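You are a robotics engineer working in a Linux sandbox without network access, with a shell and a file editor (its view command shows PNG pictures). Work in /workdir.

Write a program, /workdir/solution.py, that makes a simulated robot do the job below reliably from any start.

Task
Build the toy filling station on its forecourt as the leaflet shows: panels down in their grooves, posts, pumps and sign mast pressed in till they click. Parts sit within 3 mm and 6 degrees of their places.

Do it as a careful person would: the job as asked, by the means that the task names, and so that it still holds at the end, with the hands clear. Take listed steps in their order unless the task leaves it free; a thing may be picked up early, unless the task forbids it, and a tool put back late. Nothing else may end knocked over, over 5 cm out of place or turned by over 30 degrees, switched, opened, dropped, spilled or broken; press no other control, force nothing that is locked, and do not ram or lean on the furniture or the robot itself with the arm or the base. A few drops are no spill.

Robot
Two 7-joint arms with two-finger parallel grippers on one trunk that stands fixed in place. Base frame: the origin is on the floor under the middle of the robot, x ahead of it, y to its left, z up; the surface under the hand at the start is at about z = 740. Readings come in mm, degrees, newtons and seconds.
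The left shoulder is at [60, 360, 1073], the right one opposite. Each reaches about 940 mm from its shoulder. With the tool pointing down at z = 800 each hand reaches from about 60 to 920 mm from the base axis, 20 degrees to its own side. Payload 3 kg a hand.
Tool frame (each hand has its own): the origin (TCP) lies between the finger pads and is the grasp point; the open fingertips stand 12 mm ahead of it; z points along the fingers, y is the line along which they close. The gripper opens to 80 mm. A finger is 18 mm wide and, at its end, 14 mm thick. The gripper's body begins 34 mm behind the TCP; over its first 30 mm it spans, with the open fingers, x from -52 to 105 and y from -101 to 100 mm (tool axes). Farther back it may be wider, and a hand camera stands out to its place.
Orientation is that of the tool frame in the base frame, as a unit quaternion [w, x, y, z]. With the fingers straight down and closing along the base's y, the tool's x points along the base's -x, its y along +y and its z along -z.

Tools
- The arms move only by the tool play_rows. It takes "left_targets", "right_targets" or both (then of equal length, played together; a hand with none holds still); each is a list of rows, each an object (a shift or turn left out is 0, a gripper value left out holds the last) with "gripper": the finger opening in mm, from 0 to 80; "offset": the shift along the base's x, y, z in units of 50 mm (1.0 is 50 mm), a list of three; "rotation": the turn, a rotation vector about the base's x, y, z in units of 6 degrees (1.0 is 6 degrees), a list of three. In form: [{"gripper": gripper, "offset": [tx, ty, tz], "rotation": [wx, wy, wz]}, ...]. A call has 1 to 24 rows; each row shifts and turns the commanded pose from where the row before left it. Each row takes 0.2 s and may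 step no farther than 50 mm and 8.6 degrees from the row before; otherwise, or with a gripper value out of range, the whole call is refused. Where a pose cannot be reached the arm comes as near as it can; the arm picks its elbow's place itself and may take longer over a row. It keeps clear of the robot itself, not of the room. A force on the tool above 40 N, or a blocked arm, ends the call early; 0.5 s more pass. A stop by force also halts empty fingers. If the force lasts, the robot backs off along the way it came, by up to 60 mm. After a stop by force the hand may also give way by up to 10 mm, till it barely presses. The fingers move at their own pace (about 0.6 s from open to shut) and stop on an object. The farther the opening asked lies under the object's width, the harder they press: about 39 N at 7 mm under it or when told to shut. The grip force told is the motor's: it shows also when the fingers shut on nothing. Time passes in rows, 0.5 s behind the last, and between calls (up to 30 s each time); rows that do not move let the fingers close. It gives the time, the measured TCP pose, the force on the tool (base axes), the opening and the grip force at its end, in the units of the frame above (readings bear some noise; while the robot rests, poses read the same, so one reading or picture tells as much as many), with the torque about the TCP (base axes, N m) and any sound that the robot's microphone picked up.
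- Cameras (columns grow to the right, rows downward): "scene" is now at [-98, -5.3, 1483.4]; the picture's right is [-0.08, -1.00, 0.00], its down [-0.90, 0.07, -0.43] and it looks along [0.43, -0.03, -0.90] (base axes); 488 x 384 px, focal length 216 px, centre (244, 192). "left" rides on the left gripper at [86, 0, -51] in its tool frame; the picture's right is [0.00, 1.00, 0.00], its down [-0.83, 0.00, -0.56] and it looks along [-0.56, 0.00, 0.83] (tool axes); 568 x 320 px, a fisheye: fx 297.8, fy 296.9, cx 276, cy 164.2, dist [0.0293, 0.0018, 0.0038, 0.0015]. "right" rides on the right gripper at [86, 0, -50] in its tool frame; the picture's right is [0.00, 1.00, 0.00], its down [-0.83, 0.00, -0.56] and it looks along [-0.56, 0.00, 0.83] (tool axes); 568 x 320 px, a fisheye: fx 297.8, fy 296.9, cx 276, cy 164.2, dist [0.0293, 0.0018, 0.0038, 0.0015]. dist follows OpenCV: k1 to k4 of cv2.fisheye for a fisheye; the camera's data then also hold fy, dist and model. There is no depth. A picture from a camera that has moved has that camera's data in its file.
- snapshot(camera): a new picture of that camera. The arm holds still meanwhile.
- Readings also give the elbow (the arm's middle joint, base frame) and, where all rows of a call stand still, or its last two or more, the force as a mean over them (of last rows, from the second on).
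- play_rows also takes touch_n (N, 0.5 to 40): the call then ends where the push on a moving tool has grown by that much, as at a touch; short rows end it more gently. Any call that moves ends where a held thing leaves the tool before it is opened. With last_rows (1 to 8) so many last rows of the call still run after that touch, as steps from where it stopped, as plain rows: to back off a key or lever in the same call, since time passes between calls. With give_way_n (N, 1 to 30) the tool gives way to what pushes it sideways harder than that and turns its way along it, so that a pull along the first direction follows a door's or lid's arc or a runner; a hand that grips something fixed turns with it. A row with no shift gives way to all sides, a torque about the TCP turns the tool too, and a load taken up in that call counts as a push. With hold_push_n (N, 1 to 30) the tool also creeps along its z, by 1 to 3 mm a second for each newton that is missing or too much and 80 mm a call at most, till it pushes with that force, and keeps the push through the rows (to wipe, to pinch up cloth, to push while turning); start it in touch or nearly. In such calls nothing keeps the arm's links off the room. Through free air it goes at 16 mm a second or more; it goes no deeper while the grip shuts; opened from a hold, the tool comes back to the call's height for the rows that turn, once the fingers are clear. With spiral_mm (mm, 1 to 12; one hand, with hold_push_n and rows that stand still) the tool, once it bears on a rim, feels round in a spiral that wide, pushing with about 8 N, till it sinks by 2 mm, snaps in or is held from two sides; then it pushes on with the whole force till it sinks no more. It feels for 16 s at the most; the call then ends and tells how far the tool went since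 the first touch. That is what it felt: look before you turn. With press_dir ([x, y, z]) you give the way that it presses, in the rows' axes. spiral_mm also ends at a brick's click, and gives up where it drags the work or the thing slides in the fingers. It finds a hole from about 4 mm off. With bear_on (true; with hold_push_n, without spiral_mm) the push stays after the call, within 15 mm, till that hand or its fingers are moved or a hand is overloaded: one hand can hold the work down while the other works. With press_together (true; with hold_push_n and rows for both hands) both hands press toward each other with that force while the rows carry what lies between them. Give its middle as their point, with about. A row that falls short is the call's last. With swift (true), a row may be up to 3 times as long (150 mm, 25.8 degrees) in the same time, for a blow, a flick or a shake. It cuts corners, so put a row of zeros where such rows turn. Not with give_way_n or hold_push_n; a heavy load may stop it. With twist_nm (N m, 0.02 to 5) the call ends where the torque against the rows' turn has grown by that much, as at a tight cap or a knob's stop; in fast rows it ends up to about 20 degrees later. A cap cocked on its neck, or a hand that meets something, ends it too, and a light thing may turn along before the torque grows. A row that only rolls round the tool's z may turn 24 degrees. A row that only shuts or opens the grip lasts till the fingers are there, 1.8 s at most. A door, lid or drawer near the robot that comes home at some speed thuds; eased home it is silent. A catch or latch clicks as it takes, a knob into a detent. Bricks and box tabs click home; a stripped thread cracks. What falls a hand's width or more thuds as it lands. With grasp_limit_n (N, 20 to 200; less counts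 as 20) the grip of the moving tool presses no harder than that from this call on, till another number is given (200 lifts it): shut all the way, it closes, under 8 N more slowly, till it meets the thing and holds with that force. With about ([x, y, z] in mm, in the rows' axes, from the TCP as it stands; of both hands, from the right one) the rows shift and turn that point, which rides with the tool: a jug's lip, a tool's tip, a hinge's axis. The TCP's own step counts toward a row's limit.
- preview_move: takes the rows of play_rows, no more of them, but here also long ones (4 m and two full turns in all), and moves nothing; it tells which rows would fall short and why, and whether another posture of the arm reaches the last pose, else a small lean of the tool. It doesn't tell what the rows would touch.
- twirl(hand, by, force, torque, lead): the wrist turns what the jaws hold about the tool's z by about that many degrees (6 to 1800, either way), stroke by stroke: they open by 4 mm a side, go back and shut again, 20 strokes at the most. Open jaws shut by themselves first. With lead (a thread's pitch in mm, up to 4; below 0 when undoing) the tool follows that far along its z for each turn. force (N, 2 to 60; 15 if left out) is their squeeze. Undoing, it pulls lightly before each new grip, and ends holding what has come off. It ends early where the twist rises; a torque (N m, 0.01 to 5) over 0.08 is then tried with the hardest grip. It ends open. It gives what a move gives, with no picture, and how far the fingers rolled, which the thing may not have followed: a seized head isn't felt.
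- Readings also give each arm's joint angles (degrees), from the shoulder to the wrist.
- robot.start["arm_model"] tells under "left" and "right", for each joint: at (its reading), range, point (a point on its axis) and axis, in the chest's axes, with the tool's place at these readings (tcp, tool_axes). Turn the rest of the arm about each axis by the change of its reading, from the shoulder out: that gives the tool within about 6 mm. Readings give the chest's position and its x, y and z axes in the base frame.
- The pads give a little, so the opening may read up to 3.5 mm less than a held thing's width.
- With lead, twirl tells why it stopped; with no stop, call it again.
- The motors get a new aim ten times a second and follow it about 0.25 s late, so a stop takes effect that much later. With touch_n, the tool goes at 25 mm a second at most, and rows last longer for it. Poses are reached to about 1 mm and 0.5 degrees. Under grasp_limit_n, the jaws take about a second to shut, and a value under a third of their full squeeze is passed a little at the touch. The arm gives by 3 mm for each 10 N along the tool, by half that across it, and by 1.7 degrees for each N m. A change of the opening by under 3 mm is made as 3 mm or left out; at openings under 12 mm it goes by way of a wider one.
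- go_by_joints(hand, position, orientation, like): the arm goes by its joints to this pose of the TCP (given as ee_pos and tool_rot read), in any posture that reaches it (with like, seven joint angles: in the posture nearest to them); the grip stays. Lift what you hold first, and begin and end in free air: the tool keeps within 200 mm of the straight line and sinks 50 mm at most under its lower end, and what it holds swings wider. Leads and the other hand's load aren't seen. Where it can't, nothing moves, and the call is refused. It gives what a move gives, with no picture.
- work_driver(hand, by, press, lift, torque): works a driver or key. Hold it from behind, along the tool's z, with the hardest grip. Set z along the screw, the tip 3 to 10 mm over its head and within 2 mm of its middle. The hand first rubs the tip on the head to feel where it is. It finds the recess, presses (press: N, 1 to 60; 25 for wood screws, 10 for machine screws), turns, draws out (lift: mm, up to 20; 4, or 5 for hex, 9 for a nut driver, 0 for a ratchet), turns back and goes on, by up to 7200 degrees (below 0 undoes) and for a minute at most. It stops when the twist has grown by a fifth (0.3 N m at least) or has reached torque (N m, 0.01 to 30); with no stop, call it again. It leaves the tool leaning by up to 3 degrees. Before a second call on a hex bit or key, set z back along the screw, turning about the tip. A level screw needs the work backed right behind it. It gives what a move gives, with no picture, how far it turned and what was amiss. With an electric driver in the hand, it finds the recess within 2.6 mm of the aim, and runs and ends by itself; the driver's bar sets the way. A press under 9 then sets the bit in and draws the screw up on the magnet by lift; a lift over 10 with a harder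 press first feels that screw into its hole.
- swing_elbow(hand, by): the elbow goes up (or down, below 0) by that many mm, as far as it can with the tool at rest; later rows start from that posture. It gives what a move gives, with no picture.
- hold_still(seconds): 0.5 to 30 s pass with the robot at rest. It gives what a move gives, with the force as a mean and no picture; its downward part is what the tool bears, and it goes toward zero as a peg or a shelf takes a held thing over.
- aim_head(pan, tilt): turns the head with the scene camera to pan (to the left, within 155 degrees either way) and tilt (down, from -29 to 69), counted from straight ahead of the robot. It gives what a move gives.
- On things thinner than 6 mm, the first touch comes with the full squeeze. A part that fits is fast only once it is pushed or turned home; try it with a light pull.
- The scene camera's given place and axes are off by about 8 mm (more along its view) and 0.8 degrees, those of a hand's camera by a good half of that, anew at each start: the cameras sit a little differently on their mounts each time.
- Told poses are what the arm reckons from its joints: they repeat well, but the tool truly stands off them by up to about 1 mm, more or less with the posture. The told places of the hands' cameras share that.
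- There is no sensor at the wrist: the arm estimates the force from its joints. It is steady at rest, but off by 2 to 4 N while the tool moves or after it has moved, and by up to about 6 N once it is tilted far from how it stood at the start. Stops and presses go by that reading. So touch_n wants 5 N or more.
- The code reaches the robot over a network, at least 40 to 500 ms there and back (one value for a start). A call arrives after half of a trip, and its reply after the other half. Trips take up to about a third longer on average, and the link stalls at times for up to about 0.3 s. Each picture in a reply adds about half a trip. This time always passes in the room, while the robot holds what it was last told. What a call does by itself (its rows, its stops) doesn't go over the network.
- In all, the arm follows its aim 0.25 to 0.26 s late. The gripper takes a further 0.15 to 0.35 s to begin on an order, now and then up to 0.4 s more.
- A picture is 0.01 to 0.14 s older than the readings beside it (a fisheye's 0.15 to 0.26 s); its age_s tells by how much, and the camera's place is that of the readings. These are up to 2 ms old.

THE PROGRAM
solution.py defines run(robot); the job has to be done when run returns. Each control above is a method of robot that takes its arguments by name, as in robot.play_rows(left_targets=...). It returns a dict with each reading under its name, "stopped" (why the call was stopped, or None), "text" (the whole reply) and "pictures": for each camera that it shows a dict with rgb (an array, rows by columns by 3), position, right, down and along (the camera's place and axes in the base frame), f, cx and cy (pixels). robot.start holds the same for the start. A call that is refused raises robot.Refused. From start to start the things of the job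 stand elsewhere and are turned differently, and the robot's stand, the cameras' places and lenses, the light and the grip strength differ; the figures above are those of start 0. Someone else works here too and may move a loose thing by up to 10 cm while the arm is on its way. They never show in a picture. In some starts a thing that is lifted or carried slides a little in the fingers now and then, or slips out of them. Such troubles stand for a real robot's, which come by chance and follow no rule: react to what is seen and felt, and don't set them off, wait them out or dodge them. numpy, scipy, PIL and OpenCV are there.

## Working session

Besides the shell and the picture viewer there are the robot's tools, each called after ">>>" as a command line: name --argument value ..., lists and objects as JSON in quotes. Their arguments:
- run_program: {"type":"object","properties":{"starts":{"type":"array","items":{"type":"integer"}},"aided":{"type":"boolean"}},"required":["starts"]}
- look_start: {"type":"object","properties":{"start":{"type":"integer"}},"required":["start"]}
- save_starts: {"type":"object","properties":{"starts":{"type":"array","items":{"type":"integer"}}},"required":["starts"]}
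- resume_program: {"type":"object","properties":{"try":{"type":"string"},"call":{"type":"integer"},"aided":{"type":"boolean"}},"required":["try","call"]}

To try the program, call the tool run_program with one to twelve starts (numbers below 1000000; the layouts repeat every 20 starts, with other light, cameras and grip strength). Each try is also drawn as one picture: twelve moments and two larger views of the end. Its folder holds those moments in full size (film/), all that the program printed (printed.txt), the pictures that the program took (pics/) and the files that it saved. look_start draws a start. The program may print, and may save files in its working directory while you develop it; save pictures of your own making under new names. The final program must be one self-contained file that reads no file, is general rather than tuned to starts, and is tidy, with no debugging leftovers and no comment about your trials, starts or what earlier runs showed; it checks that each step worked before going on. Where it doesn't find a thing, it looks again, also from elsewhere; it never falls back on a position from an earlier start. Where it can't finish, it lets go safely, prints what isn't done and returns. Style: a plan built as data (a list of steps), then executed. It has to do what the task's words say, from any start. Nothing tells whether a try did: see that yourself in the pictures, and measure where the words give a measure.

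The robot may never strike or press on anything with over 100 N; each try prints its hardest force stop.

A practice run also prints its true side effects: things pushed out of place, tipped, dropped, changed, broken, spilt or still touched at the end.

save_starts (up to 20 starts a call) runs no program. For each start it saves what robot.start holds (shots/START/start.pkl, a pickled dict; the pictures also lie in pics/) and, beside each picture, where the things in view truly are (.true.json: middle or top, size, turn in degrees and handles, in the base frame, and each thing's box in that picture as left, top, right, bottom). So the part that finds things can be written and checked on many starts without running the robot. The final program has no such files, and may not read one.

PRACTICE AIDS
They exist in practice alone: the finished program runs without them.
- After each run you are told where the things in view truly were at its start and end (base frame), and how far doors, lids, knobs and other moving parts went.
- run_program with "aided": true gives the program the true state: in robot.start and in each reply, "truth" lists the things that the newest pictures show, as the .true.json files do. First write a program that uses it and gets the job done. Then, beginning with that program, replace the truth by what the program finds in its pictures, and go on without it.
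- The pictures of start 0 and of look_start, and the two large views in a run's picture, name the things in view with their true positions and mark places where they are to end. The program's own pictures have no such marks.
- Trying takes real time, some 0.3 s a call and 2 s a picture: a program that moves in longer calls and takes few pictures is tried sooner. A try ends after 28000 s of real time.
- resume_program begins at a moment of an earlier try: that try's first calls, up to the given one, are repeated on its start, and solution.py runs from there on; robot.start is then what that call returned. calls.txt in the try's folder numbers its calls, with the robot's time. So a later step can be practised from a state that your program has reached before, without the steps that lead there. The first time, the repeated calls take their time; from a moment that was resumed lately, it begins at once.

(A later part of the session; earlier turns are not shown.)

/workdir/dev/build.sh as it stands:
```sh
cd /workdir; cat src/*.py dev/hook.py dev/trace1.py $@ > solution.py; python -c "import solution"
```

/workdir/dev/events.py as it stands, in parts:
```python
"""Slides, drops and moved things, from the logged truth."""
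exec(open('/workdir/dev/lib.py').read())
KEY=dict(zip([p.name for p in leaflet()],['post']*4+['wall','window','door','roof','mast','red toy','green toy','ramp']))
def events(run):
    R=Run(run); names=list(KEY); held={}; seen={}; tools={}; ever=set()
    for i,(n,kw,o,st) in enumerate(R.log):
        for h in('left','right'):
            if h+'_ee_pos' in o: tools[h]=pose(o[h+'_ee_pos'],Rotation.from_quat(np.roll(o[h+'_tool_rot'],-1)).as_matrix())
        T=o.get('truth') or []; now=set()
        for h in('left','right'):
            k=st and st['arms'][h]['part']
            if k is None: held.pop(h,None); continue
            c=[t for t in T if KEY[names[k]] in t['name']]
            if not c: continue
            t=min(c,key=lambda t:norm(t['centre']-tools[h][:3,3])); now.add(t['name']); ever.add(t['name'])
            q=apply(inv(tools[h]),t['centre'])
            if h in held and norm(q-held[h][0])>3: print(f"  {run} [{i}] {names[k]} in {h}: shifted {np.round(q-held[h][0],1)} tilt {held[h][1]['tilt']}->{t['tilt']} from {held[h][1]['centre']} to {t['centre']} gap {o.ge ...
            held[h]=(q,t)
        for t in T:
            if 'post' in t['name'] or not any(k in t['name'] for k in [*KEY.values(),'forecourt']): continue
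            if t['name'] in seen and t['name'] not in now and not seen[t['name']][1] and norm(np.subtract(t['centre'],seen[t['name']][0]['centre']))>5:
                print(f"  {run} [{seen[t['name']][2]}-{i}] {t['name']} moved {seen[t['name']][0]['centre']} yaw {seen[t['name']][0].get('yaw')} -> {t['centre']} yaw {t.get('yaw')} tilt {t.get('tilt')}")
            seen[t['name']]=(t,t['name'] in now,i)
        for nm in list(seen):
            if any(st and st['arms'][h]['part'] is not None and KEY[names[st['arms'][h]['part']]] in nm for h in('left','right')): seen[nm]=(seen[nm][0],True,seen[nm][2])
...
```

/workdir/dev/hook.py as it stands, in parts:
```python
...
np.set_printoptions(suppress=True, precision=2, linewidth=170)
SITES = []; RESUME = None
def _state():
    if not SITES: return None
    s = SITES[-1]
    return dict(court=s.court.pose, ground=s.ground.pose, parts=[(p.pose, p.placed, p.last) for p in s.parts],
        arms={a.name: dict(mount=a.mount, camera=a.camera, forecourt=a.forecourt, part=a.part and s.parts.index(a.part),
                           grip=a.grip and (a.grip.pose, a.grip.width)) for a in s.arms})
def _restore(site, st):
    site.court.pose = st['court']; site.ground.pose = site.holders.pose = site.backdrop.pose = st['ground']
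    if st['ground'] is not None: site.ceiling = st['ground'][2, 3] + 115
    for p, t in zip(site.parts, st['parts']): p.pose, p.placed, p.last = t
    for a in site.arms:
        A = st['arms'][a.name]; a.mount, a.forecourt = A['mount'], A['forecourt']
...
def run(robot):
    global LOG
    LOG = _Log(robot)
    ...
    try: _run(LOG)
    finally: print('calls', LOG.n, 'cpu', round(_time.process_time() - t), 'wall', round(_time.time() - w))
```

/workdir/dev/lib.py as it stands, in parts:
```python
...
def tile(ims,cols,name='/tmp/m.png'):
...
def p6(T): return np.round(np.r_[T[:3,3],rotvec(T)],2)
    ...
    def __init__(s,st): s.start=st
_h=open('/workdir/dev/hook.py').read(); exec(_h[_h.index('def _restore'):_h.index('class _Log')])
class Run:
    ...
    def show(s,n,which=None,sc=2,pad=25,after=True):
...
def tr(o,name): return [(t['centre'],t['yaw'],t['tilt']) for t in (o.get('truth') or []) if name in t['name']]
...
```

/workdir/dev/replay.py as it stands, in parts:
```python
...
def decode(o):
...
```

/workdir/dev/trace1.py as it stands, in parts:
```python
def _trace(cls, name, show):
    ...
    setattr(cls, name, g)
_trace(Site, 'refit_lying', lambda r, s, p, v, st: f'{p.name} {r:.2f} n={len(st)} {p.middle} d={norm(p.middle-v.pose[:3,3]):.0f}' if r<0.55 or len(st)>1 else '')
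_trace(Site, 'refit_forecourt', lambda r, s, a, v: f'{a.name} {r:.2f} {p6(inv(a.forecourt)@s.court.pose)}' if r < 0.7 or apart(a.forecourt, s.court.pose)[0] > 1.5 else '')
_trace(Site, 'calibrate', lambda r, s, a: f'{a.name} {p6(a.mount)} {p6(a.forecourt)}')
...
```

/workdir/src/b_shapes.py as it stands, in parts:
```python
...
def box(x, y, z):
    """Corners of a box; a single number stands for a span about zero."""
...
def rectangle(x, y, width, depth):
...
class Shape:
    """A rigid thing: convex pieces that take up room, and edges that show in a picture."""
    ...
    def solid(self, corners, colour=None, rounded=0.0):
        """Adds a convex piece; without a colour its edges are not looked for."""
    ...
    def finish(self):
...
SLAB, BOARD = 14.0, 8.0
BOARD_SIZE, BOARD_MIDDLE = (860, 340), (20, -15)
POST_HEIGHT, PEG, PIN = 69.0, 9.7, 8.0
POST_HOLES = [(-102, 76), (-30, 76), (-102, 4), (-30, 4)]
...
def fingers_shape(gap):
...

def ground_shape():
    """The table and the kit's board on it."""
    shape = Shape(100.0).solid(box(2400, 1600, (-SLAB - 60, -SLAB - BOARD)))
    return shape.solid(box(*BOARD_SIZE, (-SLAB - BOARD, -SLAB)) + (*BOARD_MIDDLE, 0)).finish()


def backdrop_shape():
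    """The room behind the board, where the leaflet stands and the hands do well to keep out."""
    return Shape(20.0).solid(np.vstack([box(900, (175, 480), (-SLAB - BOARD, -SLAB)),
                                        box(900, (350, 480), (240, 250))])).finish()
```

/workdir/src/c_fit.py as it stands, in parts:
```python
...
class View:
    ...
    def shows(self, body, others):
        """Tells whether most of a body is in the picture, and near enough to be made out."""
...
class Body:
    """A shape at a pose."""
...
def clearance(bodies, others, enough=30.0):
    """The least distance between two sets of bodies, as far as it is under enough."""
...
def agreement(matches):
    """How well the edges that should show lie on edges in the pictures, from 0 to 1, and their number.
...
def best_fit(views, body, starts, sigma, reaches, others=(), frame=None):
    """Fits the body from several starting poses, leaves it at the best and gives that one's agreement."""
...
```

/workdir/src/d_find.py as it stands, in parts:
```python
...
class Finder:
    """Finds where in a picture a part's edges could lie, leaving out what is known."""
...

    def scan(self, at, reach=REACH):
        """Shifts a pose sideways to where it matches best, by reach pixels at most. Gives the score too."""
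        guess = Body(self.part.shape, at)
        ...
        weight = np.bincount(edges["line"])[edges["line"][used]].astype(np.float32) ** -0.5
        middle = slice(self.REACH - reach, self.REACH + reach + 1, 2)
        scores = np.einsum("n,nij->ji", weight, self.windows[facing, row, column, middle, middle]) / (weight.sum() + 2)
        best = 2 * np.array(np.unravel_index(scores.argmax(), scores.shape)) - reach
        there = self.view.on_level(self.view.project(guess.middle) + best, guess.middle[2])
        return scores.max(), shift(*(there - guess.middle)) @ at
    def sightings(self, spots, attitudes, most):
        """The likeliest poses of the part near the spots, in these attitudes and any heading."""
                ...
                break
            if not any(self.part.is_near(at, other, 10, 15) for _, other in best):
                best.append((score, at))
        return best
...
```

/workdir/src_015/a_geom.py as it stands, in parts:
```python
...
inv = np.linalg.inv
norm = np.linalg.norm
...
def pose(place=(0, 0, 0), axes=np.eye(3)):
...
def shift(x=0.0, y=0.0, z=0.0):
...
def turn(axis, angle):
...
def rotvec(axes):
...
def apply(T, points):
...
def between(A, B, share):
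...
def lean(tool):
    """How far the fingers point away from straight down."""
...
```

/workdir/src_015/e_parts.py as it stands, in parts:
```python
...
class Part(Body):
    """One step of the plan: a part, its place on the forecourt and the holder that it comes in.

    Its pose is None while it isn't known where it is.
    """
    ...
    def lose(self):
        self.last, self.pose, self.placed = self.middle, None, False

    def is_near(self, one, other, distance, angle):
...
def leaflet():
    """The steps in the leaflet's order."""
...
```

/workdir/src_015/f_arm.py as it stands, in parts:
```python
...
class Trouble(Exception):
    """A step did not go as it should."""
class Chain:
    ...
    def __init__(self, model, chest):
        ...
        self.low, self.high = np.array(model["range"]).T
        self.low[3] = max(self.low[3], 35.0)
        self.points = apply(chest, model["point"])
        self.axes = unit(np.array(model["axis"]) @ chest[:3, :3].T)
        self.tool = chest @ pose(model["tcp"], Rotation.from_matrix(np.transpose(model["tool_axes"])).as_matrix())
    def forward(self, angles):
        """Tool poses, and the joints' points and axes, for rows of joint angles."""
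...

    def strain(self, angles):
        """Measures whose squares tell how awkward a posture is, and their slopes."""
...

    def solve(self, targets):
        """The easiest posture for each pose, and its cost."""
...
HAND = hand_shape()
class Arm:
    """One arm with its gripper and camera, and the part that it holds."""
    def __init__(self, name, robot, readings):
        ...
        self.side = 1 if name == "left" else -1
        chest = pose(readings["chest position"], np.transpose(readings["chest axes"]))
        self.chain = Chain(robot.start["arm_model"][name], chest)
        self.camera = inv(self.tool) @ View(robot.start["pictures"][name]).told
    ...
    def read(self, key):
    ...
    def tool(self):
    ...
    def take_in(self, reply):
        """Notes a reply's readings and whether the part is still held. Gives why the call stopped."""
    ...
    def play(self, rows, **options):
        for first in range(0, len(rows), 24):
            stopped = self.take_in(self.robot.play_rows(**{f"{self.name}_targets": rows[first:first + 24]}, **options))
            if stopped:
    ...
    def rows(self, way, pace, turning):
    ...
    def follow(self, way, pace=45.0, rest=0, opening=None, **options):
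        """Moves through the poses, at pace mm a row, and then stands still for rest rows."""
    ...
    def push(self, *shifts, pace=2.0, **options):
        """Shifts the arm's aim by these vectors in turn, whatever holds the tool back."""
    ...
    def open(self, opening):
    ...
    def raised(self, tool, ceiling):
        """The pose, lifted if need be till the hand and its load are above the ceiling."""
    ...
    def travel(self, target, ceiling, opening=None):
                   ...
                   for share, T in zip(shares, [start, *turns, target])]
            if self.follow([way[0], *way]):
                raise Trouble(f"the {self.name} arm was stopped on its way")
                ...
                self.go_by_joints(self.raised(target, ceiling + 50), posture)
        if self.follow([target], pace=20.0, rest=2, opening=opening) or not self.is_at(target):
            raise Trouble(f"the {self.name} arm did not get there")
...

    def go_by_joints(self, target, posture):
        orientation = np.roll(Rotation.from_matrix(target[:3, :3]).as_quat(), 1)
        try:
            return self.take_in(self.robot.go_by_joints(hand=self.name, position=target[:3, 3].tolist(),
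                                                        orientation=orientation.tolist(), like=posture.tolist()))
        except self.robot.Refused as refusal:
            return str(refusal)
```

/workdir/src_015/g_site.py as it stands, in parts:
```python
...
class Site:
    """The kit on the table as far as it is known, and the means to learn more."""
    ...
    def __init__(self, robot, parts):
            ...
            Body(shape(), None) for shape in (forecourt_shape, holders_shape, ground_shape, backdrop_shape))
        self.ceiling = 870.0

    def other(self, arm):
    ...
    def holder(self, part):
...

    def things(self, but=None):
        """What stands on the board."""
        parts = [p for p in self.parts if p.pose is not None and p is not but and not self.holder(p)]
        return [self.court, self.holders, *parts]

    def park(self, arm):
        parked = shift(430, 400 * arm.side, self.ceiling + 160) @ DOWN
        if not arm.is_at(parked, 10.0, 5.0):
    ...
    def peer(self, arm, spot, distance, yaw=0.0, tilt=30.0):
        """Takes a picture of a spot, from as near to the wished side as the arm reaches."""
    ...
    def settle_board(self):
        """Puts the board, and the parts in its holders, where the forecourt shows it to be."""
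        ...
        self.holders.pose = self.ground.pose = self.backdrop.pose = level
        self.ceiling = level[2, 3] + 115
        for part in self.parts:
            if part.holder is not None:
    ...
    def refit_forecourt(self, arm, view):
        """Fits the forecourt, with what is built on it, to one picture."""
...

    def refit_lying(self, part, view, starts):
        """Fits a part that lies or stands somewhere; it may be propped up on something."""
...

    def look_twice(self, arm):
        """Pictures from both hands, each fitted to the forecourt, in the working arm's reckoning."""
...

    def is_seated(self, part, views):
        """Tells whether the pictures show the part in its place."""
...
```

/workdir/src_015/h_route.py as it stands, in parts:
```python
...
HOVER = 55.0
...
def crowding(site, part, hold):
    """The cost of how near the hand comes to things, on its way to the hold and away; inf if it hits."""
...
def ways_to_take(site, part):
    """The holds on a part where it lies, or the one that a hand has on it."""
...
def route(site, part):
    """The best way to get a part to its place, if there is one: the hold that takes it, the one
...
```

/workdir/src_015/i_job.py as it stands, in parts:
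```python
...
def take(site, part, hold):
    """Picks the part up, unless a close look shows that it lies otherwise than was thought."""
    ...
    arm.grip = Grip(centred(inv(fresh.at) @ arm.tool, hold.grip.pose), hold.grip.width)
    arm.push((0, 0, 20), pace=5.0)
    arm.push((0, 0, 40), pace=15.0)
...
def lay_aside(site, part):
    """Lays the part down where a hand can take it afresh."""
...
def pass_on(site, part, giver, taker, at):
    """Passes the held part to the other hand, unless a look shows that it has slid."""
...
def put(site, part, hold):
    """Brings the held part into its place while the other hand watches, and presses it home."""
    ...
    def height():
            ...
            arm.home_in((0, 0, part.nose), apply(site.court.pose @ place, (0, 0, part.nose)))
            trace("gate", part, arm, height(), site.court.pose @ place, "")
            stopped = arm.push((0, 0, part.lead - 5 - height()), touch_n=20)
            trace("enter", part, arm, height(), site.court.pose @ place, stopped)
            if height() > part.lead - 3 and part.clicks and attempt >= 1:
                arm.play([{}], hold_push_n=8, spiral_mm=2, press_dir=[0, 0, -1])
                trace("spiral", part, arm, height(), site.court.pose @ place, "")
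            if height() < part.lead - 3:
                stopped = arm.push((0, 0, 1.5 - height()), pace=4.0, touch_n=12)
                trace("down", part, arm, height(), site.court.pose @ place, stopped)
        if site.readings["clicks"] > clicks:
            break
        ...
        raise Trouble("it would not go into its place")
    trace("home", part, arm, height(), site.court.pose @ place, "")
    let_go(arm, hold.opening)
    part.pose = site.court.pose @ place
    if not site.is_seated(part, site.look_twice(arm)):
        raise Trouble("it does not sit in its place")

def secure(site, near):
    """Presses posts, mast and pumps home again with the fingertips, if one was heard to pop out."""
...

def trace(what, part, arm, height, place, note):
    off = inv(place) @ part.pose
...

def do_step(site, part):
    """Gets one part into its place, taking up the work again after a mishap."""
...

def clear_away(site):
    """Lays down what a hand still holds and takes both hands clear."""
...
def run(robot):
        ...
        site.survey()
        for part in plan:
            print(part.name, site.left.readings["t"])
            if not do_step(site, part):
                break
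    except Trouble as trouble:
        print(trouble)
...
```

```bash
cd /workdir && python - <<'E'
p='src/f_arm.py'; s=open(p).read()
old=s[s.index("    def strain(self, angles):"):s.index("    def solve(self, targets):")]
new='''    def errors(self, targets, angles):
        """How far postures miss their poses, and how awkward they are; each with its slopes."""
        tools, points, axes = self.forward(angles)
        askew = Rotation.from_matrix(targets[:, :3, :3] @ tools[:, :3, :3].transpose(0, 2, 1))
        miss = np.hstack([(targets - tools)[:, :3, 3] / 300, askew.as_rotvec()])
        motion = np.concatenate([np.cross(axes, tools[:, None, :3, 3] - points) / 300, axes], 2)
        near = np.maximum(angles - self.high + 25, 0) + np.minimum(angles - self.low - 25, 0)
        out = points[:, 3, 1:2] - np.clip(points[:, 3, 1:2], *self.elbow_room)
        swing = np.cross(axes, points[:, 3:4] - points)[..., 1] * (np.arange(7) < 3) * (out != 0)
        strain = np.hstack([(angles - self.EASY) / self.LOOSE + near / 12, out / 20])
        stiffness = np.eye(7) * np.degrees(1 / self.LOOSE + (near != 0) / 12)[..., None]
        return miss, motion, strain, np.concatenate([stiffness, swing[..., None] / 20], 2)

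    def settle(self, targets, angles):
        """Joint angles near the given ones that reach the poses, and their cost; inf if none do."""
        for share in np.r_[np.full(30, 0.4), np.zeros(5)]:
            miss, motion, strain, slopes = self.errors(targets, angles)
            J, wish = np.concatenate([300 * motion, slopes], 2), np.hstack([300 * miss, -share * strain])
            step = np.degrees(np.linalg.solve(J @ J.transpose(0, 2, 1), J @ wish[..., None])[..., 0])
            step /= np.maximum(np.abs(step).max(1, keepdims=True) / 25, 1)
            angles = np.clip(angles + step, self.low, self.high)
        return angles, np.where(norm(miss, axis=1) < 0.004, (strain ** 2).sum(1), np.inf)

    def track(self, way, angles):
        """The cost of each posture that the arm takes when rows lead it through the poses."""
        costs = []
        for start, end in itertools.pairwise(way):
            for share in (*np.linspace(0.1, 1, 10), 1):
                miss, motion, strain, _ = self.errors(between(start, end, share)[None], angles[None])
                angles = np.clip(angles + np.degrees(miss[0] @ np.linalg.pinv(motion[0])), self.low, self.high)
            costs.append((strain ** 2).sum() if norm(miss) < 0.02 else np.inf)
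        return costs

'''
s=s.replace(old,new)
s=s.replace("""        self.low[3] = max(self.low[3], 35.0)
""","""        self.low[3] = max(self.low[3], 35.0)
        self.elbow_room = (-400.0, 400.0)
""")
open(p,'w').write(s)
E
cat > /tmp/a.py <<'E'
exec(open('/workdir/dev/lib.py').read())
import time
new=Chain
src=open('/workdir/src_015/f_arm.py').read(); ns=dict(globals()); exec(src[:src.index('HAND = ')],ns); Old=ns['Chain']
R=Run('015_start30'); st=RP.decode(R.log[0][2]); chest=pose(st['chest position'],np.transpose(st['chest axes']))
for nm in ('left','right'):
    A=Old(st['arm_model'][nm],chest); B=new(st['arm_model'][nm],chest); print(B.low,B.high)
    T=[]
    for r in ('015_start30','015_start33','015_start24'):
        for n,kw,o,_ in Run(r).log[::4]:
            if nm+'_targets' in kw and nm+'_ee_pos' in o: T.append(pose(o[nm+'_ee_pos'],Rotation.from_quat(np.roll(o[nm+'_tool_rot'],-1)).as_matrix()))
    t=time.time(); a,ca=A.solve(T); print(len(T),time.time()-t)
    for room in (1000,500,400):
        B.elbow_room=(-room,room); t=time.time(); b,cb=B.solve(T); e=B.forward(b)[1][:,3]
        ok=np.isfinite(ca+cb)
        print(nm,room,round(time.time()-t,2),np.isfinite(ca).sum(),np.isfinite(cb).sum(),np.percentile((cb-ca)[ok],[0,5,50,95,100]).round(2),np.percentile(e[ok,1],[0,5,50,95,100]).round())
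E
python /tmp/a.py
```

```text
[-164.  -99. -164.   35. -164.  -33. -209.] [164.  99. 164. 174. 164. 179. 119.]
209 0.15362167358398438
left 1000 0.15 209 209 [-0.1  -0.   -0.    0.    2.84] [149. 203. 278. 352. 383.]
left 500 0.15 209 209 [-0.1  -0.   -0.    0.    2.84] [149. 203. 278. 352. 383.]
left 400 0.15 209 209 [-0.1  -0.   -0.    0.    2.84] [149. 203. 278. 352. 383.]
[-164.  -99. -164.   35. -164.  -33. -209.] [164.  99. 164. 174. 164. 179. 119.]
130 0.10030841827392578
right 1000 0.1 130 130 [-0. -0. -0. -0.  0.] [-487. -397. -320. -204. -192.]
right 500 0.1 130 130 [-0. -0. -0. -0.  0.] [-487. -397. -320. -204. -192.]
right 400 0.1 130 130 [-0.   -0.   -0.    0.    1.91] [-404. -389. -320. -197. -167.]
```

```bash
cd /workdir && python - <<'E'
p='src/f_arm.py'; s=open(p).read()
old=s[s.index("            if self.follow([way[0], *way]):"):s.index("        if self.follow([target], pace=20.0, rest=2, opening=opening)")]
new='''            costs = self.chain.track([start, *way, target], angles)
            easy = costs[-1] < cost + 1.5 and max(costs) < max(costs[0], cost) + 2.5
            if not easy:
                self.follow([self.raised(start, ceiling + 50)])
            if easy or not self.go_by_joints(self.raised(target, ceiling + 50), posture):
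                self.follow([way[0], *way])
            if self.readings["stopped"]:
                raise Trouble(f"the {self.name} arm was stopped on its way")
'''
s=s.replace(old,new)
old=s[s.index("    def go_by_joints("):]
new='''    def go_by_joints(self, target, posture):
        """Tells whether the robot took the order."""
        orientation = np.roll(Rotation.from_matrix(target[:3, :3]).as_quat(), 1)
        with contextlib.suppress(self.robot.Refused):
            self.take_in(self.robot.go_by_joints(hand=self.name, position=target[:3, 3].tolist(),
                                                 orientation=orientation.tolist(), like=posture.tolist()))
            return True
        return False


'''
s=s.replace(old,new)
open(p,'w').write(s)
E
grep -n "mast\|NO ROUTE" runs/015_start34/printed.txt | head -8 | cut -c1-170; cat > /tmp/a.py <<'E'
exec(open('/workdir/dev/lib.py').read())
import time
R=Run('015_start34'); n=len(R.log)-3
site=R.site(n); p=site.parts[8]
for q in site.parts[8:]: print(q.name, p6(inv(site.court.pose)@q.pose), apply(inv(site.court.pose),q.middle).round(), round(clearance([q],site.things(q)),1))
H=ways_to_take(site,p); print(len(H))
from collections import Counter
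C=Counter()
for h in H:
    things=site.things(p); near=[h.tool@shift(z=-b) for b in (0,15,35,HOVER)]+[shift(z=u)@h.tool for u in (12,30)]
    hand=[(round(clearance([Body(HAND,t) for t in near],[b],12),1),getattr(b,'name','x')) for b in things+[site.ground]]
    fing=[(round(clearance([Body(fingers_shape(round(h.grip.width+7)),t) for t in near],[b],12),1),getattr(b,'name','x')) for b in things+[site.ground]]
    if h.arm.name=='right' and lean(h.tool)<25 and h.cost<5: print(h.grip.width,h.grip.pose[:3,3].round(),round(lean(h.tool)),round(h.cost,1),min(hand),min(fing),crowding(site,p,h))
tile([R.show(R.snaps[0+13],None,sc=2)],1)
print(R.snaps[:18])
E
python /tmp/a.py | head -70
```

```text
4:   [46] refit_lying sign mast 0.63 n=6 [ 575.4  -145.73  751.39] d=303
89:sign mast 498.4
90:   [336] NO ROUTE
91:sign mast: no way was found to take hold of it
92:   [336] NO ROUTE
93:sign mast: no way was found to take hold of it
94:   [336] NO ROUTE
95:sign mast: no way was found to take hold of it
sign mast [223.64  40.33 -10.56 -43.79 -91.57  83.24] [186.  20. -10.] 11.9
red pump [ 149.09 -177.72   -4.12  -89.67   -8.29    8.49] [ 145. -156.   -4.] 28.2
green pump [222.09 -52.35  -3.98 -52.78 -90.04  90.25] [203. -63.  -4.] 18.4
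ramp [191.44  79.9  -14.17   0.24   0.16  83.43] [195. 107.  -4.] 6.9
474
13.5 [ 0. -7.  6.] 10 0.5 (12, 'blue window') (np.float64(-3.9), 'x') inf
13.5 [  0. -10.   6.] 10 0.8 (12, 'blue window') (np.float64(-2.6), 'x') inf
13.5 [ 0. -7.  5.] 14 0.7 (12, 'blue window') (np.float64(-3.8), 'x') inf
13.5 [  0. -10.   4.] 14 1.0 (12, 'blue window') (np.float64(-3.9), 'x') inf
13.5 [ 0. -7.  4.] 23 1.5 (12, 'blue window') (np.float64(-3.8), 'x') inf
13.5 [ 0. -9.  3.] 23 1.8 (12, 'blue window') (np.float64(-4.0), 'x') inf
13.5 [ 0. -7.  8.] 22 5.0 (np.float64(-0.1), 'x') (np.float64(-3.9), 'x') inf
13.5 [ 0. -9.  9.] 22 2.8 (np.float64(2.6), 'x') (np.float64(-3.9), 'x') inf
13.5 [ 0. -7.  7.] 14 1.3 (np.float64(10.7), 'green pump') (np.float64(-4.0), 'x') inf
13.5 [  0. -10.   8.] 14 1.6 (np.float64(11.7), 'green pump') (np.float64(-4.0), 'x') inf
13.5 [ 0. -7.  8.] 22 1.5 (np.float64(5.0), 'green pump') (np.float64(-3.9), 'x') inf
13.5 [ 0. -9.  9.] 22 1.8 (np.float64(6.1), 'green pump') (np.float64(-3.9), 'x') inf
13.5 [ 0. -7.  7.] 14 0.7 (np.float64(10.7), 'green pump') (np.float64(-4.0), 'x') inf
13.5 [  0. -10.   8.] 14 1.0 (np.float64(11.7), 'green pump') (np.float64(-4.0), 'x') inf
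13.5 [ 0. -7.  6.] 10 0.4 (12, 'blue window') (np.float64(-3.9), 'x') inf
13.5 [  0. -10.   6.] 10 0.7 (12, 'blue window') (np.float64(-2.6), 'x') inf
13.5 [ 0. -7.  5.] 14 0.7 (12, 'blue window') (np.float64(-3.8), 'x') inf
13.5 [  0. -10.   4.] 14 1.0 (12, 'blue window') (np.float64(-3.9), 'x') inf
13.5 [ 0. -7.  4.] 23 1.5 (12, 'blue window') (np.float64(-3.8), 'x') inf
13.5 [ 0. -9.  3.] 23 1.8 (12, 'blue window') (np.float64(-4.0), 'x') inf
13.5 [ 0. -7. 17.] 10 0.5 (np.float64(10.2), 'green pump') (np.float64(-3.8), 'x') inf
13.5 [  0. -10.  17.] 10 0.8 (np.float64(10.2), 'green pump') (np.float64(-2.6), 'x') inf
13.5 [ 0. -7. 16.] 14 0.7 (12, 'blue window') (np.float64(-3.8), 'x') inf
13.5 [  0. -10.  15.] 14 1.0 (12, 'blue window') (np.float64(-3.9), 'x') inf
13.5 [ 0. -7. 15.] 23 1.5 (12, 'blue window') (np.float64(-3.9), 'x') inf
13.5 [ 0. -9. 14.] 23 1.8 (12, 'blue window') (np.float64(-3.9), 'x') inf
13.5 [ 0. -7. 19.] 22 2.7 (np.float64(-0.1), 'x') (np.float64(-3.9), 'x') inf
13.5 [ 0. -9. 20.] 22 3.1 (np.float64(2.7), 'x') (np.float64(-3.9), 'x') inf
13.5 [ 0. -7. 18.] 14 1.3 (np.float64(5.5), 'green pump') (np.float64(-3.9), 'x') inf
13.5 [  0. -10.  19.] 14 1.3 (np.float64(7.3), 'green pump') (np.float64(-4.0), 'x') inf
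13.5 [ 0. -7. 19.] 22 1.5 (np.float64(0.5), 'green pump') (np.float64(-3.9), 'x') inf
13.5 [ 0. -9. 20.] 22 1.8 (np.float64(3.3), 'green pump') (np.float64(-3.9), 'x') inf
13.5 [ 0. -7. 18.] 14 0.7 (np.float64(5.5), 'green pump') (np.float64(-3.9), 'x') inf
13.5 [  0. -10.  19.] 14 1.0 (np.float64(7.3), 'green pump') (np.float64(-4.0), 'x') inf
13.5 [ 0. -7. 17.] 10 0.4 (np.float64(10.2), 'green pump') (np.float64(-3.8), 'x') inf
13.5 [  0. -10.  17.] 10 0.7 (np.float64(10.2), 'green pump') (np.float64(-2.6), 'x') inf
13.5 [ 0. -7. 16.] 14 0.7 (12, 'blue window') (np.float64(-3.8), 'x') inf
13.5 [  0. -10.  15.] 14 1.0 (12, 'blue window') (np.float64(-3.9), 'x') inf
13.5 [ 0. -7. 15.] 23 1.5 (12, 'blue window') (np.float64(-3.9), 'x') inf
13.5 [ 0. -9. 14.] 23 1.8 (12, 'blue window') (np.float64(-3.9), 'x') inf
13.5 [ 0. -7. 28.] 10 0.5 (np.float64(8.8), 'green pump') (np.float64(-3.7), 'x') inf
13.5 [  0. -10.  28.] 10 0.8 (np.float64(10.3), 'green pump') (np.float64(-2.5), 'x') inf
13.5 [ 0. -7. 27.] 14 0.7 (np.float64(9.9), 'green pump') (np.float64(-3.7), 'x') inf
13.5 [  0. -10.  26.] 14 1.0 (12, 'blue window') (np.float64(-4.0), 'x') inf
13.5 [ 0. -7. 26.] 23 1.5 (12, 'blue window') (np.float64(-4.0), 'x') inf
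13.5 [ 0. -9. 25.] 23 1.8 (12, 'blue window') (np.float64(-3.8), 'x') inf
13.5 [ 0. -7. 30.] 22 2.8 (np.float64(0.0), 'x') (np.float64(-4.0), 'x') inf
13.5 [ 0. -9. 31.] 22 3.1 (np.float64(2.8), 'x') (np.float64(-3.8), 'x') inf
13.5 [ 0. -7. 29.] 14 1.1 (np.float64(5.2), 'green pump') (np.float64(-3.8), 'x') inf
13.5 [  0. -10.  30.] 14 1.7 (np.float64(7.6), 'green pump') (np.float64(-3.9), 'x') inf
13.5 [ 0. -7. 30.] 22 1.5 (np.float64(0.5), 'green pump') (np.float64(-4.0), 'x') inf
13.5 [ 0. -9. 31.] 22 1.8 (np.float64(3.3), 'green pump') (np.float64(-3.8), 'x') inf
13.5 [ 0. -7. 29.] 14 0.7 (np.float64(5.2), 'green pump') (np.float64(-3.8), 'x') inf
13.5 [  0. -10.  30.] 14 1.0 (np.float64(7.6), 'green pump') (np.float64(-3.9), 'x') inf
13.5 [ 0. -7. 28.] 10 0.4 (np.float64(8.8), 'green pump') (np.float64(-3.7), 'x') inf
13.5 [  0. -10.  28.] 10 0.7 (np.float64(10.3), 'green pump') (np.float64(-2.5), 'x') inf
13.5 [ 0. -7. 27.] 14 0.7 (np.float64(9.9), 'green pump') (np.float64(-3.7), 'x') inf
13.5 [  0. -10.  26.] 14 1.0 (12, 'blue window') (np.float64(-4.0), 'x') inf
13.5 [ 0. -7. 26.] 23 1.5 (12, 'blue window') (np.float64(-4.0), 'x') inf
13.5 [ 0. -9. 25.] 23 1.8 (12, 'blue window') (np.float64(-3.8), 'x') inf
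13.5 [ 0. -7. 39.] 10 0.5 (np.float64(8.8), 'green pump') (np.float64(-3.6), 'x') inf
13.5 [  0. -10.  39.] 10 0.8 (np.float64(10.3), 'green pump') (np.float64(-2.4), 'x') inf
13.5 [ 0. -7. 38.] 14 0.7 (np.float64(9.5), 'green pump') (np.float64(-3.8), 'x') inf
13.5 [  0. -10.  37.] 14 1.0 (np.float64(11.2), 'green pump') (np.float64(-3.9), 'x') inf
13.5 [ 0. -7. 37.] 23 1.5 (np.float64(11.3), 'green pump') (np.float64(-4.0), 'x') inf
```

View /tmp/m.png

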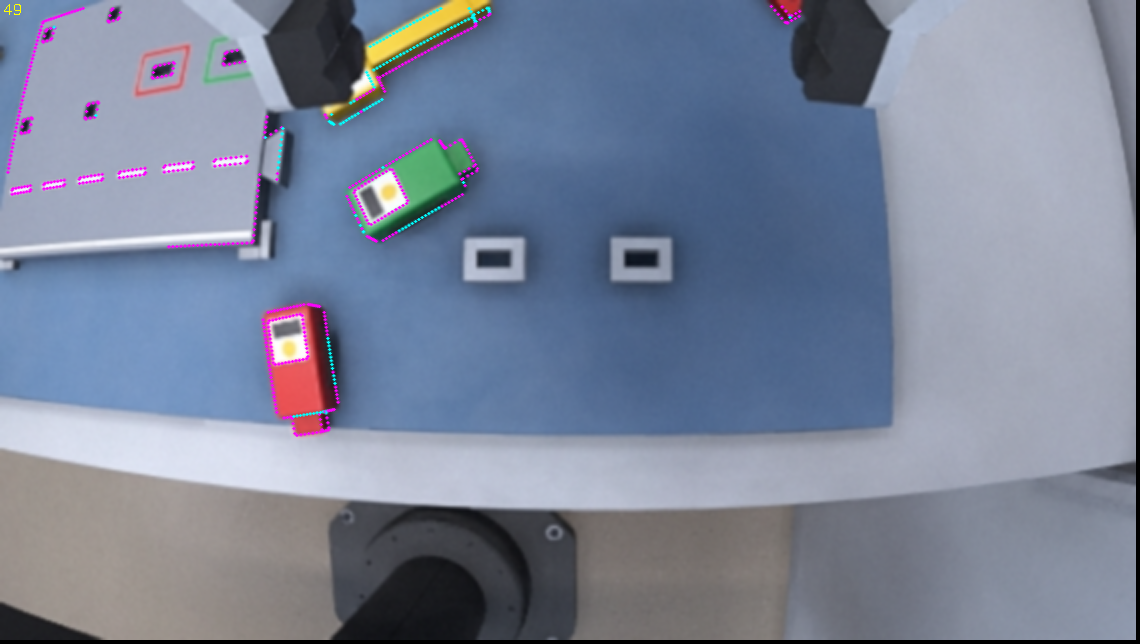

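```bash
cd /workdir && python - <<'E'
p='src/b_shapes.py'; s=open(p).read()
old=s[s.index("def ground_shape():"):]
new='''def ground_shape():
    """The table, the kit's board on it and the wall to its right."""
    shape = Shape(100.0).solid(box(2400, 1600, (-SLAB - 60, -SLAB - BOARD))).solid(WALL)
    return shape.solid(box(*BOARD_SIZE, (-SLAB - BOARD, -SLAB)) + (*BOARD_MIDDLE, 0)).finish()


def backdrop_shape():
    """Where the hands do well to keep out: by the wall, and behind the board, where the leaflet stands."""
    behind = np.vstack([box(900, (175, 480), (-SLAB - BOARD, -SLAB)), box(900, (350, 480), (240, 250))])
    return Shape(20.0).solid(behind).solid(WALL - (15, 0, 0)).finish()


'''
s=s.replace(old,new)
s=s.replace("""POST_HEIGHT, PEG, PIN =""","""WALL, ELBOW_ROOM = box((610, 700), 1000, (-SLAB - BOARD, 700)), 495.0
POST_HEIGHT, PEG, PIN =""")
open(p,'w').write(s)

p='src/d_find.py'; s=open(p).read()
s=s.replace('''    def scan(self, at, reach=REACH):
        """Shifts a pose sideways to where it matches best, by reach pixels at most. Gives the score too."""''','''    def scan(self, at):
        """Shifts a pose sideways to where it matches best nearby. Gives the score and that pose."""''')
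s=s.replace('''        middle = slice(self.REACH - reach, self.REACH + reach + 1, 2)
        scores = np.einsum("n,nij->ji", weight, self.windows[facing, row, column, middle, middle]) / (weight.sum() + 2)
        best = 2 * np.array(np.unravel_index(scores.argmax(), scores.shape)) - reach
''','''        scores = np.einsum("n,nij->ji", weight, self.windows[facing, row, column, ::2, ::2]) / (weight.sum() + 2)
        best = 2 * np.array(np.unravel_index(scores.argmax(), scores.shape)) - self.REACH
''')
s=s.replace('''            if not any(self.part.is_near(at, other, 10, 15) for _, other in best):
                best.append((score, at))''','''            if not any(self.part.is_near(at, other, 10, 15) for other in best):
                best.append(at)''')
open(p,'w').write(s)

p='src/e_parts.py'; s=open(p).read()
s=s.replace("""        self.last, self.pose, self.placed = self.middle, None, False""","""        self.last, self.pose, self.placed = self.pose, None, False""")
s=s.replace("""    Its pose is None while it isn't known where it is.""","""    Its pose is None while it isn't known where it is; last is the pose at which it was lost.""")
open(p,'w').write(s)

p='src/g_site.py'; s=open(p).read()
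s=s.replace("""        self.ceiling = 870.0
""","""        self.ceiling, self.midline = 870.0, 0.0
""")
s=s.replace("shift(430, 400 * arm.side, self.ceiling + 160)","shift(430, self.midline + 400 * arm.side, self.ceiling + 160)")
s=s.replace("""        self.ceiling = level[2, 3] + 115
""","""        self.ceiling, self.midline = level[2, 3] + 115, level[1, 3]
        self.right.chain.elbow_room = (self.midline - ELBOW_ROOM, np.inf)
        self.left.chain.elbow_room = (-np.inf, np.inf)
""")
old=s[s.index("    def refit_lying(self"):s.index("    def look_twice(self")]
s=s.replace(old,"")
old=s[s.index("    def is_seated(self"):]
new='''    def homes(self, part):
        """The poses at which a part can stand: in its place and in its holder."""
        return [self.court.pose @ at for at in (part.place, part.holder) if at is not None]

    def refit_lying(self, part, views, starts):
        """Fits a part that lies or stands somewhere. Two views also show whether it is propped up."""
        others, tries = self.things(part), [(0.0, starts[0])]
        for part.pose in starts:
            for sigma, doubt in (((4, 4, 0.5, 0.7, 0.7, 6), 0.0), ((4, 4, 4, 8, 8, 4), 0.04))[:len(views)]:
                share = best_fit(views, part, [part.pose], sigma, (7, 4, 3, 2), others, shift(*part.middle))
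                at_home = any(part.is_near(part.pose, home, 12, 20) for home in self.homes(part))
                if at_home or abs(clearance([part], [*others, self.ground])) < 3.5:
                    tries.append((share - doubt, part.pose))
        share, part.pose = max(tries, key=lambda t: t[0])
        part.pose = shift(z=max(-clearance([part], [self.ground]), 0)) @ part.pose
        return share

    def note_place(self, part):
        """Counts a part as placed if it was seen to sit in its place."""
        place = self.court.pose @ part.place
        part.placed = part.is_near(part.pose, place, 2.5, 4)
        if part.placed:
            part.pose = place

    def check_seat(self, part, views):
        """Looks for a part in its place."""
        place = self.court.pose @ part.place
        if best_fit(views, part, [place], (2, 2, 3, 2, 2, 2), (8, 5, 3, 2), self.things(part)) > 0.45:
            self.note_place(part)
        else:
            part.pose = place
            part.lose()

    def notice(self, view):
        """Checks the parts that wait their turn against a picture."""
        for part in self.parts:
            if part in self.things() and not part.placed and view.shows(part, self.things(part)):
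                before = part.pose
                share = self.refit_lying(part, [view], [before])
                if share < 0.65:
                    nearby = [shift(x, y) @ before for x, y in rectangle(0, 0, 5, 5)]
                    share = self.refit_lying(part, [view], [part.pose, *nearby])
                if share < 0.5:
                    part.pose = before
                if share < 0.35:
                    part.lose()

    def spot(self, part, view):
        """Looks for a lost part all over a picture. Gives the agreement of the likeliest pose, which it takes."""
        finder = Finder(view, part, self.things(part)[2:], self.ground)
        starts = finder.sightings(finder.spots(), part.rests, 6)
        if part.last is not None:
            starts += [at for at in (part.last, *self.homes(part)) if view.shows(Body(part.shape, at), [])]
        return self.refit_lying(part, [view], starts) if starts else 0.0

    def inspect(self, part):
        """Looks closely at a part from two sides, to learn how it lies. Gives the agreement."""
        middle, views = part.middle, []
        arm = self.arm_for(middle)
        for yaw, tilt in ((30, 25), (-35, 0)):
            views.append(self.peer(arm, middle, 210, yaw * arm.side, tilt))
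        near = [at for at in self.homes(part) if norm(apply(at, part.shape.middle) - middle) < 50]
        propped = [turn(axis, angle) @ rest for rest in part.rests for axis in "xy" for angle in (-50, -22, 22, 50)]
        finders = [Finder(view, part, self.things(part)[2:], self.ground) for view in views]
        for attitudes in (part.rests, propped):
            starts = [at for finder in finders for at in finder.sightings(
                [spot for spot in finder.spots() if norm((spot - middle)[:2]) < 45], attitudes, 4)]
            share = self.refit_lying(part, views, [part.pose, *near, *starts])
            if share > 0.7:
                break
        return share

    def arm_for(self, spot):
        """The arm that looks at a spot: the one on its side, unless only the other is free."""
        side = (spot[1] - self.midline - 40) / 100
        return max(self.arms, key=lambda arm: arm.side * side - bool(arm.part))

    def search(self, wanted):
        """Looks over the table till the wanted parts are found, first where they were lost."""
        spots, doubts = [apply(self.ground.pose, (x, y, -SLAB)) for x, y in self.SEARCH], []
        for part in wanted:
            if part.pose is None and part.last is not None:
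                last = np.r_[apply(part.last, part.shape.middle)[:2], spots[0][2]]
                spots = sorted([last, *spots], key=lambda spot: norm(spot - last))
        for spot in spots:
            if all(part.pose is not None for part in wanted):
                break
            with contextlib.suppress(Trouble):
                view = self.peer(self.arm_for(spot), spot, 290)
                self.notice(view)
                for part in wanted:
                    if part.pose is None:
                        self.seek(part, view, doubts)
        for share, part, at in sorted(doubts, key=lambda doubt: -doubt[0]):
            if part.pose is None and share > 0.45:
                part.pose = at

    def seek(self, part, view, doubts):
        """Finds a part with the help of a picture, or adds what looked somewhat like it to the doubts."""
        share = self.spot(part, view)
        if share > 0.65 and part.last is None and view.shows(part, []):
            return
        if share > 0.35 and not any(p is part and part.is_near(part.pose, at, 15, 20) for _, p, at in doubts):
            try:
                share = self.inspect(part)
            except Trouble:
                share -= 0.1
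            if share > 0.6:
                self.note_place(part)
                return
            doubts.append((share, part, part.pose))
        part.pose = None


'''
s=s.replace(old,new)
open(p,'w').write(s)

p='src/i_job.py'; s=open(p).read()
s=s.replace("""    if not site.is_seated(part, site.look_twice(arm)):
""","""    site.check_seat(part, site.look_twice(arm))
    if not part.placed:
""")
old=s[s.index("def do_step("):s.index("def clear_away")]
new='''def advance(site, part, afresh):
    """Takes the part one stage further: into a hand, into the other hand, into its place or aside."""
    way = None if afresh else route(site, part)
    try:
        if not way:
            lay_aside(site, part)
        elif not site.holder(part):
            take(site, part, way[0])
        elif way[2] is not None:
            pass_on(site, part, *way)
        else:
            put(site, part, way[1])
    except Trouble:
        part.failed += way[:2] if way else []
        raise


def do_step(site, part):
    """Gets one part into its place, taking up the work again after a mishap. Tells whether it is there."""
    setbacks = 0
    for _ in range(30):
        try:
            if not site.holder(part):
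                site.search([p for p in site.parts if p is part or p.last is not None])
            if part.placed:
                secure(site, part.middle)
                return True
            if part.pose is None or setbacks > 5:
                break
            if setbacks and not site.holder(part):
                site.inspect(part)
            advance(site, part, afresh=setbacks >= 2 and site.holder(part))
            setbacks = 0
        except Trouble as trouble:
            print(f"{part.name}: {trouble}")
            setbacks += 1
    return False


'''
s=s.replace(old,new)
open(p,'w').write(s)
E
```

```text
(no output)
```

```bash
cd /workdir && python - <<'E'
p='src/g_site.py'; s=open(p).read()
s=s.replace('''    def things(self, but=None):
        """What stands on the board."""
        parts = [p for p in self.parts if p.pose is not None and p is not but and not self.holder(p)]
        return [self.court, self.holders, *parts]
''','''    def resting(self, but=None):
        """The parts that are known to lie or stand somewhere."""
        return [p for p in self.parts if p.pose is not None and p is not but and not self.holder(p)]

    def things(self, but=None):
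        return [self.court, self.holders, *self.resting(but)]
''')
s=s.replace("self.things(part)[2:]","self.resting(part)")
old=s[s.index("    def notice(self"):s.index("    def spot(self")]
new='''    def notice(self, view):
        """Checks the parts that a picture should show."""
        for part in self.resting():
            if view.shows(part, self.things(part)):
                before = part.pose
                share = self.refit_lying(part, [view], [before])
                if share < 0.65:
                    nearby = [shift(x, y) @ before for x, y in rectangle(0, 0, 5, 5)]
                    share = self.refit_lying(part, [view], [part.pose, *nearby])
                moved = share > 0.5 and not part.is_near(part.pose, before, 5, 6)
                if share < 0.5 or part.placed:
                    part.pose = before
                if share < 0.35 or (moved and part.placed):
                    part.lose()

'''
s=s.replace(old,new)
s=s.replace('''            if share > 0.7:
                break
        return share
''','''            if share > 0.7:
                break
        if share > 0.45 and part.is_near(part.pose, self.court.pose @ part.place, 10, 10):
            self.refit_forecourt(arm, views[0])
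            self.note_place(part)
        return share
''')
s=s.replace('''            if share > 0.6:
                self.note_place(part)
                return
''','''            if share > 0.6 or part.placed:
                return
''')
s=s.replace('''                part.pose = at

    def seek''','''                part.pose = at
        for part in wanted:
            part.last = None

    def review(self):
        """Looks the finished station over from both sides."""
        for arm in self.arms:
            view = self.peer(arm, self.court.middle, 280, -25 * arm.side)
            self.refit_forecourt(arm, view)
            self.notice(view)

    def seek''')
open(p,'w').write(s)

p='src/i_job.py'; s=open(p).read()
s=s.replace('''            if setbacks and not site.holder(part):
                site.inspect(part)
''','')
s=s.replace('''            print(f"{part.name}: {trouble}")
            setbacks += 1
''','''            print(f"{part.name}: {trouble}")
            setbacks += 1
            if part in site.resting() and not part.placed:
                part.lose()
''')
s=s.replace('''        for part in plan:
            print(part.name, site.left.readings["t"])
            if not do_step(site, part):
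                break
''','''        for _ in range(3):
            if not all(do_step(site, part) for part in plan):
                break
            site.review()
            if all(part.placed for part in plan):
                break
''')
old=s[s.index("def trace("):s.index("def advance(")]
s=s.replace(old,"")
s=s.replace('''            trace("gate", part, arm, height(), site.court.pose @ place, "")
            stopped = arm.push''','''            arm.push''').replace('''            trace("enter", part, arm, height(), site.court.pose @ place, stopped)
''','').replace('''                trace("spiral", part, arm, height(), site.court.pose @ place, "")
''','').replace('''                stopped = arm.push((0, 0, 1.5 - height()), pace=4.0, touch_n=12)
                trace("down", part, arm, height(), site.court.pose @ place, stopped)
''','''                arm.push((0, 0, 1.5 - height()), pace=4.0, touch_n=12)
''').replace('''    trace("home", part, arm, height(), site.court.pose @ place, "")
''','')
open(p,'w').write(s)

# dev hook: prints go to trace.txt
p='dev/hook.py'; s=open(p).read()
s=s.replace("SITES = []; RESUME = None","""SITES = []; RESUME = None
import builtins as _bi
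_TF = []
def print(*a):
    if not _TF: _TF.append(open('trace.txt', 'w'))
    _bi.print(*a, file=_TF[0], flush=True)
    if str(a[0]).startswith(('Not done', 'The filling', 'calls')): _bi.print(*a)""")
s=s.replace("def _restore(site, st):\n","def _restore(site, st):\n    if st['ground'] is not None: site.court.pose = st['ground']; site.settle_board()\n")
s=s.replace("p.pose, p.placed, p.last = t","p.pose, p.placed, p.last = t[0], t[1], (t[2] if np.ndim(t[2]) == 2 else None)")
s=s.replace("    finally: print('calls'","    except Exception:\n        import traceback; print(traceback.format_exc()); raise\n    finally: print('calls'")
open(p,'w').write(s)
p='dev/trace1.py'; s=open(p).read()
s=s.replace(s[s.index("_trace(Site, 'refit_lying'"):s.index("_trace(Site, 'refit_forecourt'")],'''KEY = dict(zip([p.name for p in leaflet()], ['post']*4+['wall','window','door','roof','mast','red toy','green toy','ramp']))
def _err(p):
    c = [t for t in getattr(LOG, 'truth', []) if KEY[p.name] in t['name']]
    if p.pose is None: return ''
    if not c: return f'{np.round(p.middle)}'
    t = min(c, key=lambda t: norm(p.middle - t['centre']))
    return f'{np.round(p.middle)} err {norm(p.middle - t["centre"]):.0f} tilt {np.degrees(np.arccos(p.pose[2,2])):.0f}/{t["tilt"]}'
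_trace(Site, 'refit_lying', lambda r, s, p, v, st: f'{p.name} {r:.2f} v={len(v)} n={len(st)} {_err(p)} d={norm(p.middle-v[0].pose[:3,3]):.0f}' if r<0.6 or len(st)>1 else '')
_nt = Site.note_place
def _note(s, p):
    print(f'   [{LOG.n}] sits', p6(inv(s.court.pose @ p.place) @ p.pose)); _nt(s, p)
Site.note_place = _note
_lose = Part.lose
def _lose2(p): print(f'   [{LOG.n}] LOST {p.name} placed={p.placed}'); _lose(p)
Part.lose = _lose2
_ds = do_step
def do_step(site, part):
    if not part.placed: print('==', part.name, site.readings['t'])
    return _ds(site, part)
_push, _put = Arm.push, put
PUT = []
def put(site, part, hold):
    PUT.append((site, inv(site.court.pose) @ hold.at))
    try: return _put(site, part, hold)
    finally: PUT.pop()
def _push2(arm, *a, **k):
    r = _push(arm, *a, **k)
    if PUT and arm.part and 'touch_n' in k:
        site, place = PUT[-1]; off = inv(site.court.pose @ place) @ arm.part.pose
        print(f'   [{LOG.n}] push h={off[2,3]:.1f} nose', apply(off, (0, 0, arm.part.nose))[:2], rotvec(off), 'F', arm.read('ft_force'), r and 'STOP' or '')
    return r
Arm.push = _push2
''')
open(p,'w').write(s)
open('dev/drop.py','w').write('''
import random as _rnd
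DROP = dict(budget=None, done=set(), rnd=None)
_play, _shut = Arm.play, Arm.shut_on
def _shut2(arm, part, grip):
    r = _shut(arm, part, grip)
    if DROP['rnd'] is None: DROP['rnd'] = _rnd.Random(int(abs(arm.robot.start['left_ee_pos'][0]) * 1000 + arm.robot.start['pictures']['scene']['rgb'].sum()))
    if r and part.name not in DROP['done']:
        DROP['done'].add(part.name); R = DROP['rnd']
        DROP['budget'] = (R.uniform(15, 90) if R.random() < 0.3 else R.uniform(90, 430)) if R.random() < DROP_P.get(part.name.split()[0], DROP_P['*']) else None
    return r
def _play2(arm, rows, **o):
    if arm.part and DROP['budget'] is not None and not o:
        for i, r in enumerate(rows):
            DROP['budget'] -= 50 * norm(r.get('offset', [0]))
            if DROP['budget'] < 0:
                DROP['budget'] = None
                print(f'   [{LOG.n}] FORCED DROP {arm.part.name}')
                _play(arm, rows[:i + 1])
                arm.robot.play_rows(**{f'{arm.name}_targets': [{'gripper': min(80.0, arm.grip.width + 8)}, {}, {}, {}]})
                r = arm.robot.play_rows(**{f'{arm.name}_targets': [{'gripper': 0.0}]})
                return arm.take_in(r)
    return _play(arm, rows, **o)
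Arm.play, Arm.shut_on = _play2, _shut2
_ds2 = do_step
def do_step(site, part):
    if part.name in DROP.setdefault('failed', []): return False
    if not _ds2(site, part):
        print('STEP FAILED', part.name); DROP['failed'].append(part.name)
        for arm in site.arms:
            if arm.part:
                with contextlib.suppress(Trouble): lay_aside(site, arm.part)
        return not any(a.part for a in site.arms)
    return True
DROP_P = {'post': 0.3, '*': 0.4}
''')
open('dev/show.sh','w').write('''sed -e 's/; the commanded pose now lies.*got//' -e 's/the force on the tool changed by as much as was asked/TOUCH/' -e 's/ heard=None//' -e 's/stopped=None//' -e 's/  */ /g' /workdir/runs/$1*/trace.txt | cut -c1-${2:-150}\n''')
E
cat dev/build.sh; cat > /tmp/a.py <<'E'
exec(open('/workdir/dev/lib.py').read())
import time
KEY = dict(zip([p.name for p in leaflet()], ['post']*4+['wall','window','door','roof','mast','red toy','green toy','ramp']))
for r in sys.argv[1:]:
    R=Run(r); n=R.snaps[12]
    site,arm,v=R.site(n,False); out=[]; t=time.time()
    for p in site.parts[7:]:
        sh=site.spot(p,v); T=tr(R.log[n][2],KEY[p.name])
        e=-1 if not T or p.pose is None else norm(p.middle-T[0][0])
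        ok=sh>0.65 and v.shows(p,[])
        out.append(f"{p.name[:5]} {sh:.2f}{'*' if ok else ' '}e{e:3.0f}")
        if not ok: p.pose=None
    print(r,n,' | '.join(out),round(time.time()-t))
E
python /tmp/a.py 015_start2{4,5,6,7,8,9} & python /tmp/a.py 015_start3{0,1,2,3,4,5} ; wait
```

```text
cd /workdir; cat src/*.py dev/hook.py dev/trace1.py $@ > solution.py; python -c "import solution"
015_start30 44 roof 0.86*e  2 | sign  0.84*e  2 | red p 0.27 e199 | green 0.77*e  2 | ramp 0.69*e  2 9
015_start31 44 roof 0.86*e  1 | sign  0.58 e  1 | red p 0.34 e341 | green 0.35 e175 | ramp 0.73*e  0 9
015_start32 45 roof 0.82*e  1 | sign  0.53 e  1 | red p 0.31 e247 | green 0.35 e211 | ramp 0.47 e182 6
015_start33 44 roof 0.92*e  1 | sign  0.63 e  1 | red p 0.82 e  2 | green 0.80*e  1 | ramp 0.80 e  1 10
015_start34 46 roof 0.92*e  1 | sign  0.53 e  2 | red p 0.40 e214 | green 0.86*e  1 | ramp 0.77*e  1 11
015_start35 44 roof 0.91*e  1 | sign  0.70*e  1 | red p 0.41 e348 | green 0.63 e  1 | ramp 0.70 e  1 9
015_start24 44 roof 0.95*e  1 | sign  0.76*e  0 | red p 0.40 e216 | green 0.68*e  1 | ramp 0.26 e 53 7
015_start25 44 roof 0.91*e  2 | sign  0.53 e  1 | red p 0.24 e208 | green 0.72*e  1 | ramp 0.72*e  1 10
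015_start26 44 roof 0.91*e  1 | sign  0.29 e 96 | red p 0.84*e  1 | green 0.77 e  1 | ramp 0.83 e  1 8
015_start27 44 roof 0.67 e  1 | sign  0.65 e  1 | red p 0.75 e  2 | green 0.69*e  1 | ramp 0.74 e  1 12
015_start28 44 roof 0.23 e356 | sign  0.61 e  1 | red p 0.34 e214 | green 0.69 e  1 | ramp 0.79*e  0 10
015_start29 44 roof 0.92*e  3 | sign  0.75*e  1 | red p 0.33 e210 | green 0.55 e  1 | ramp 0.72*e  1 10
```

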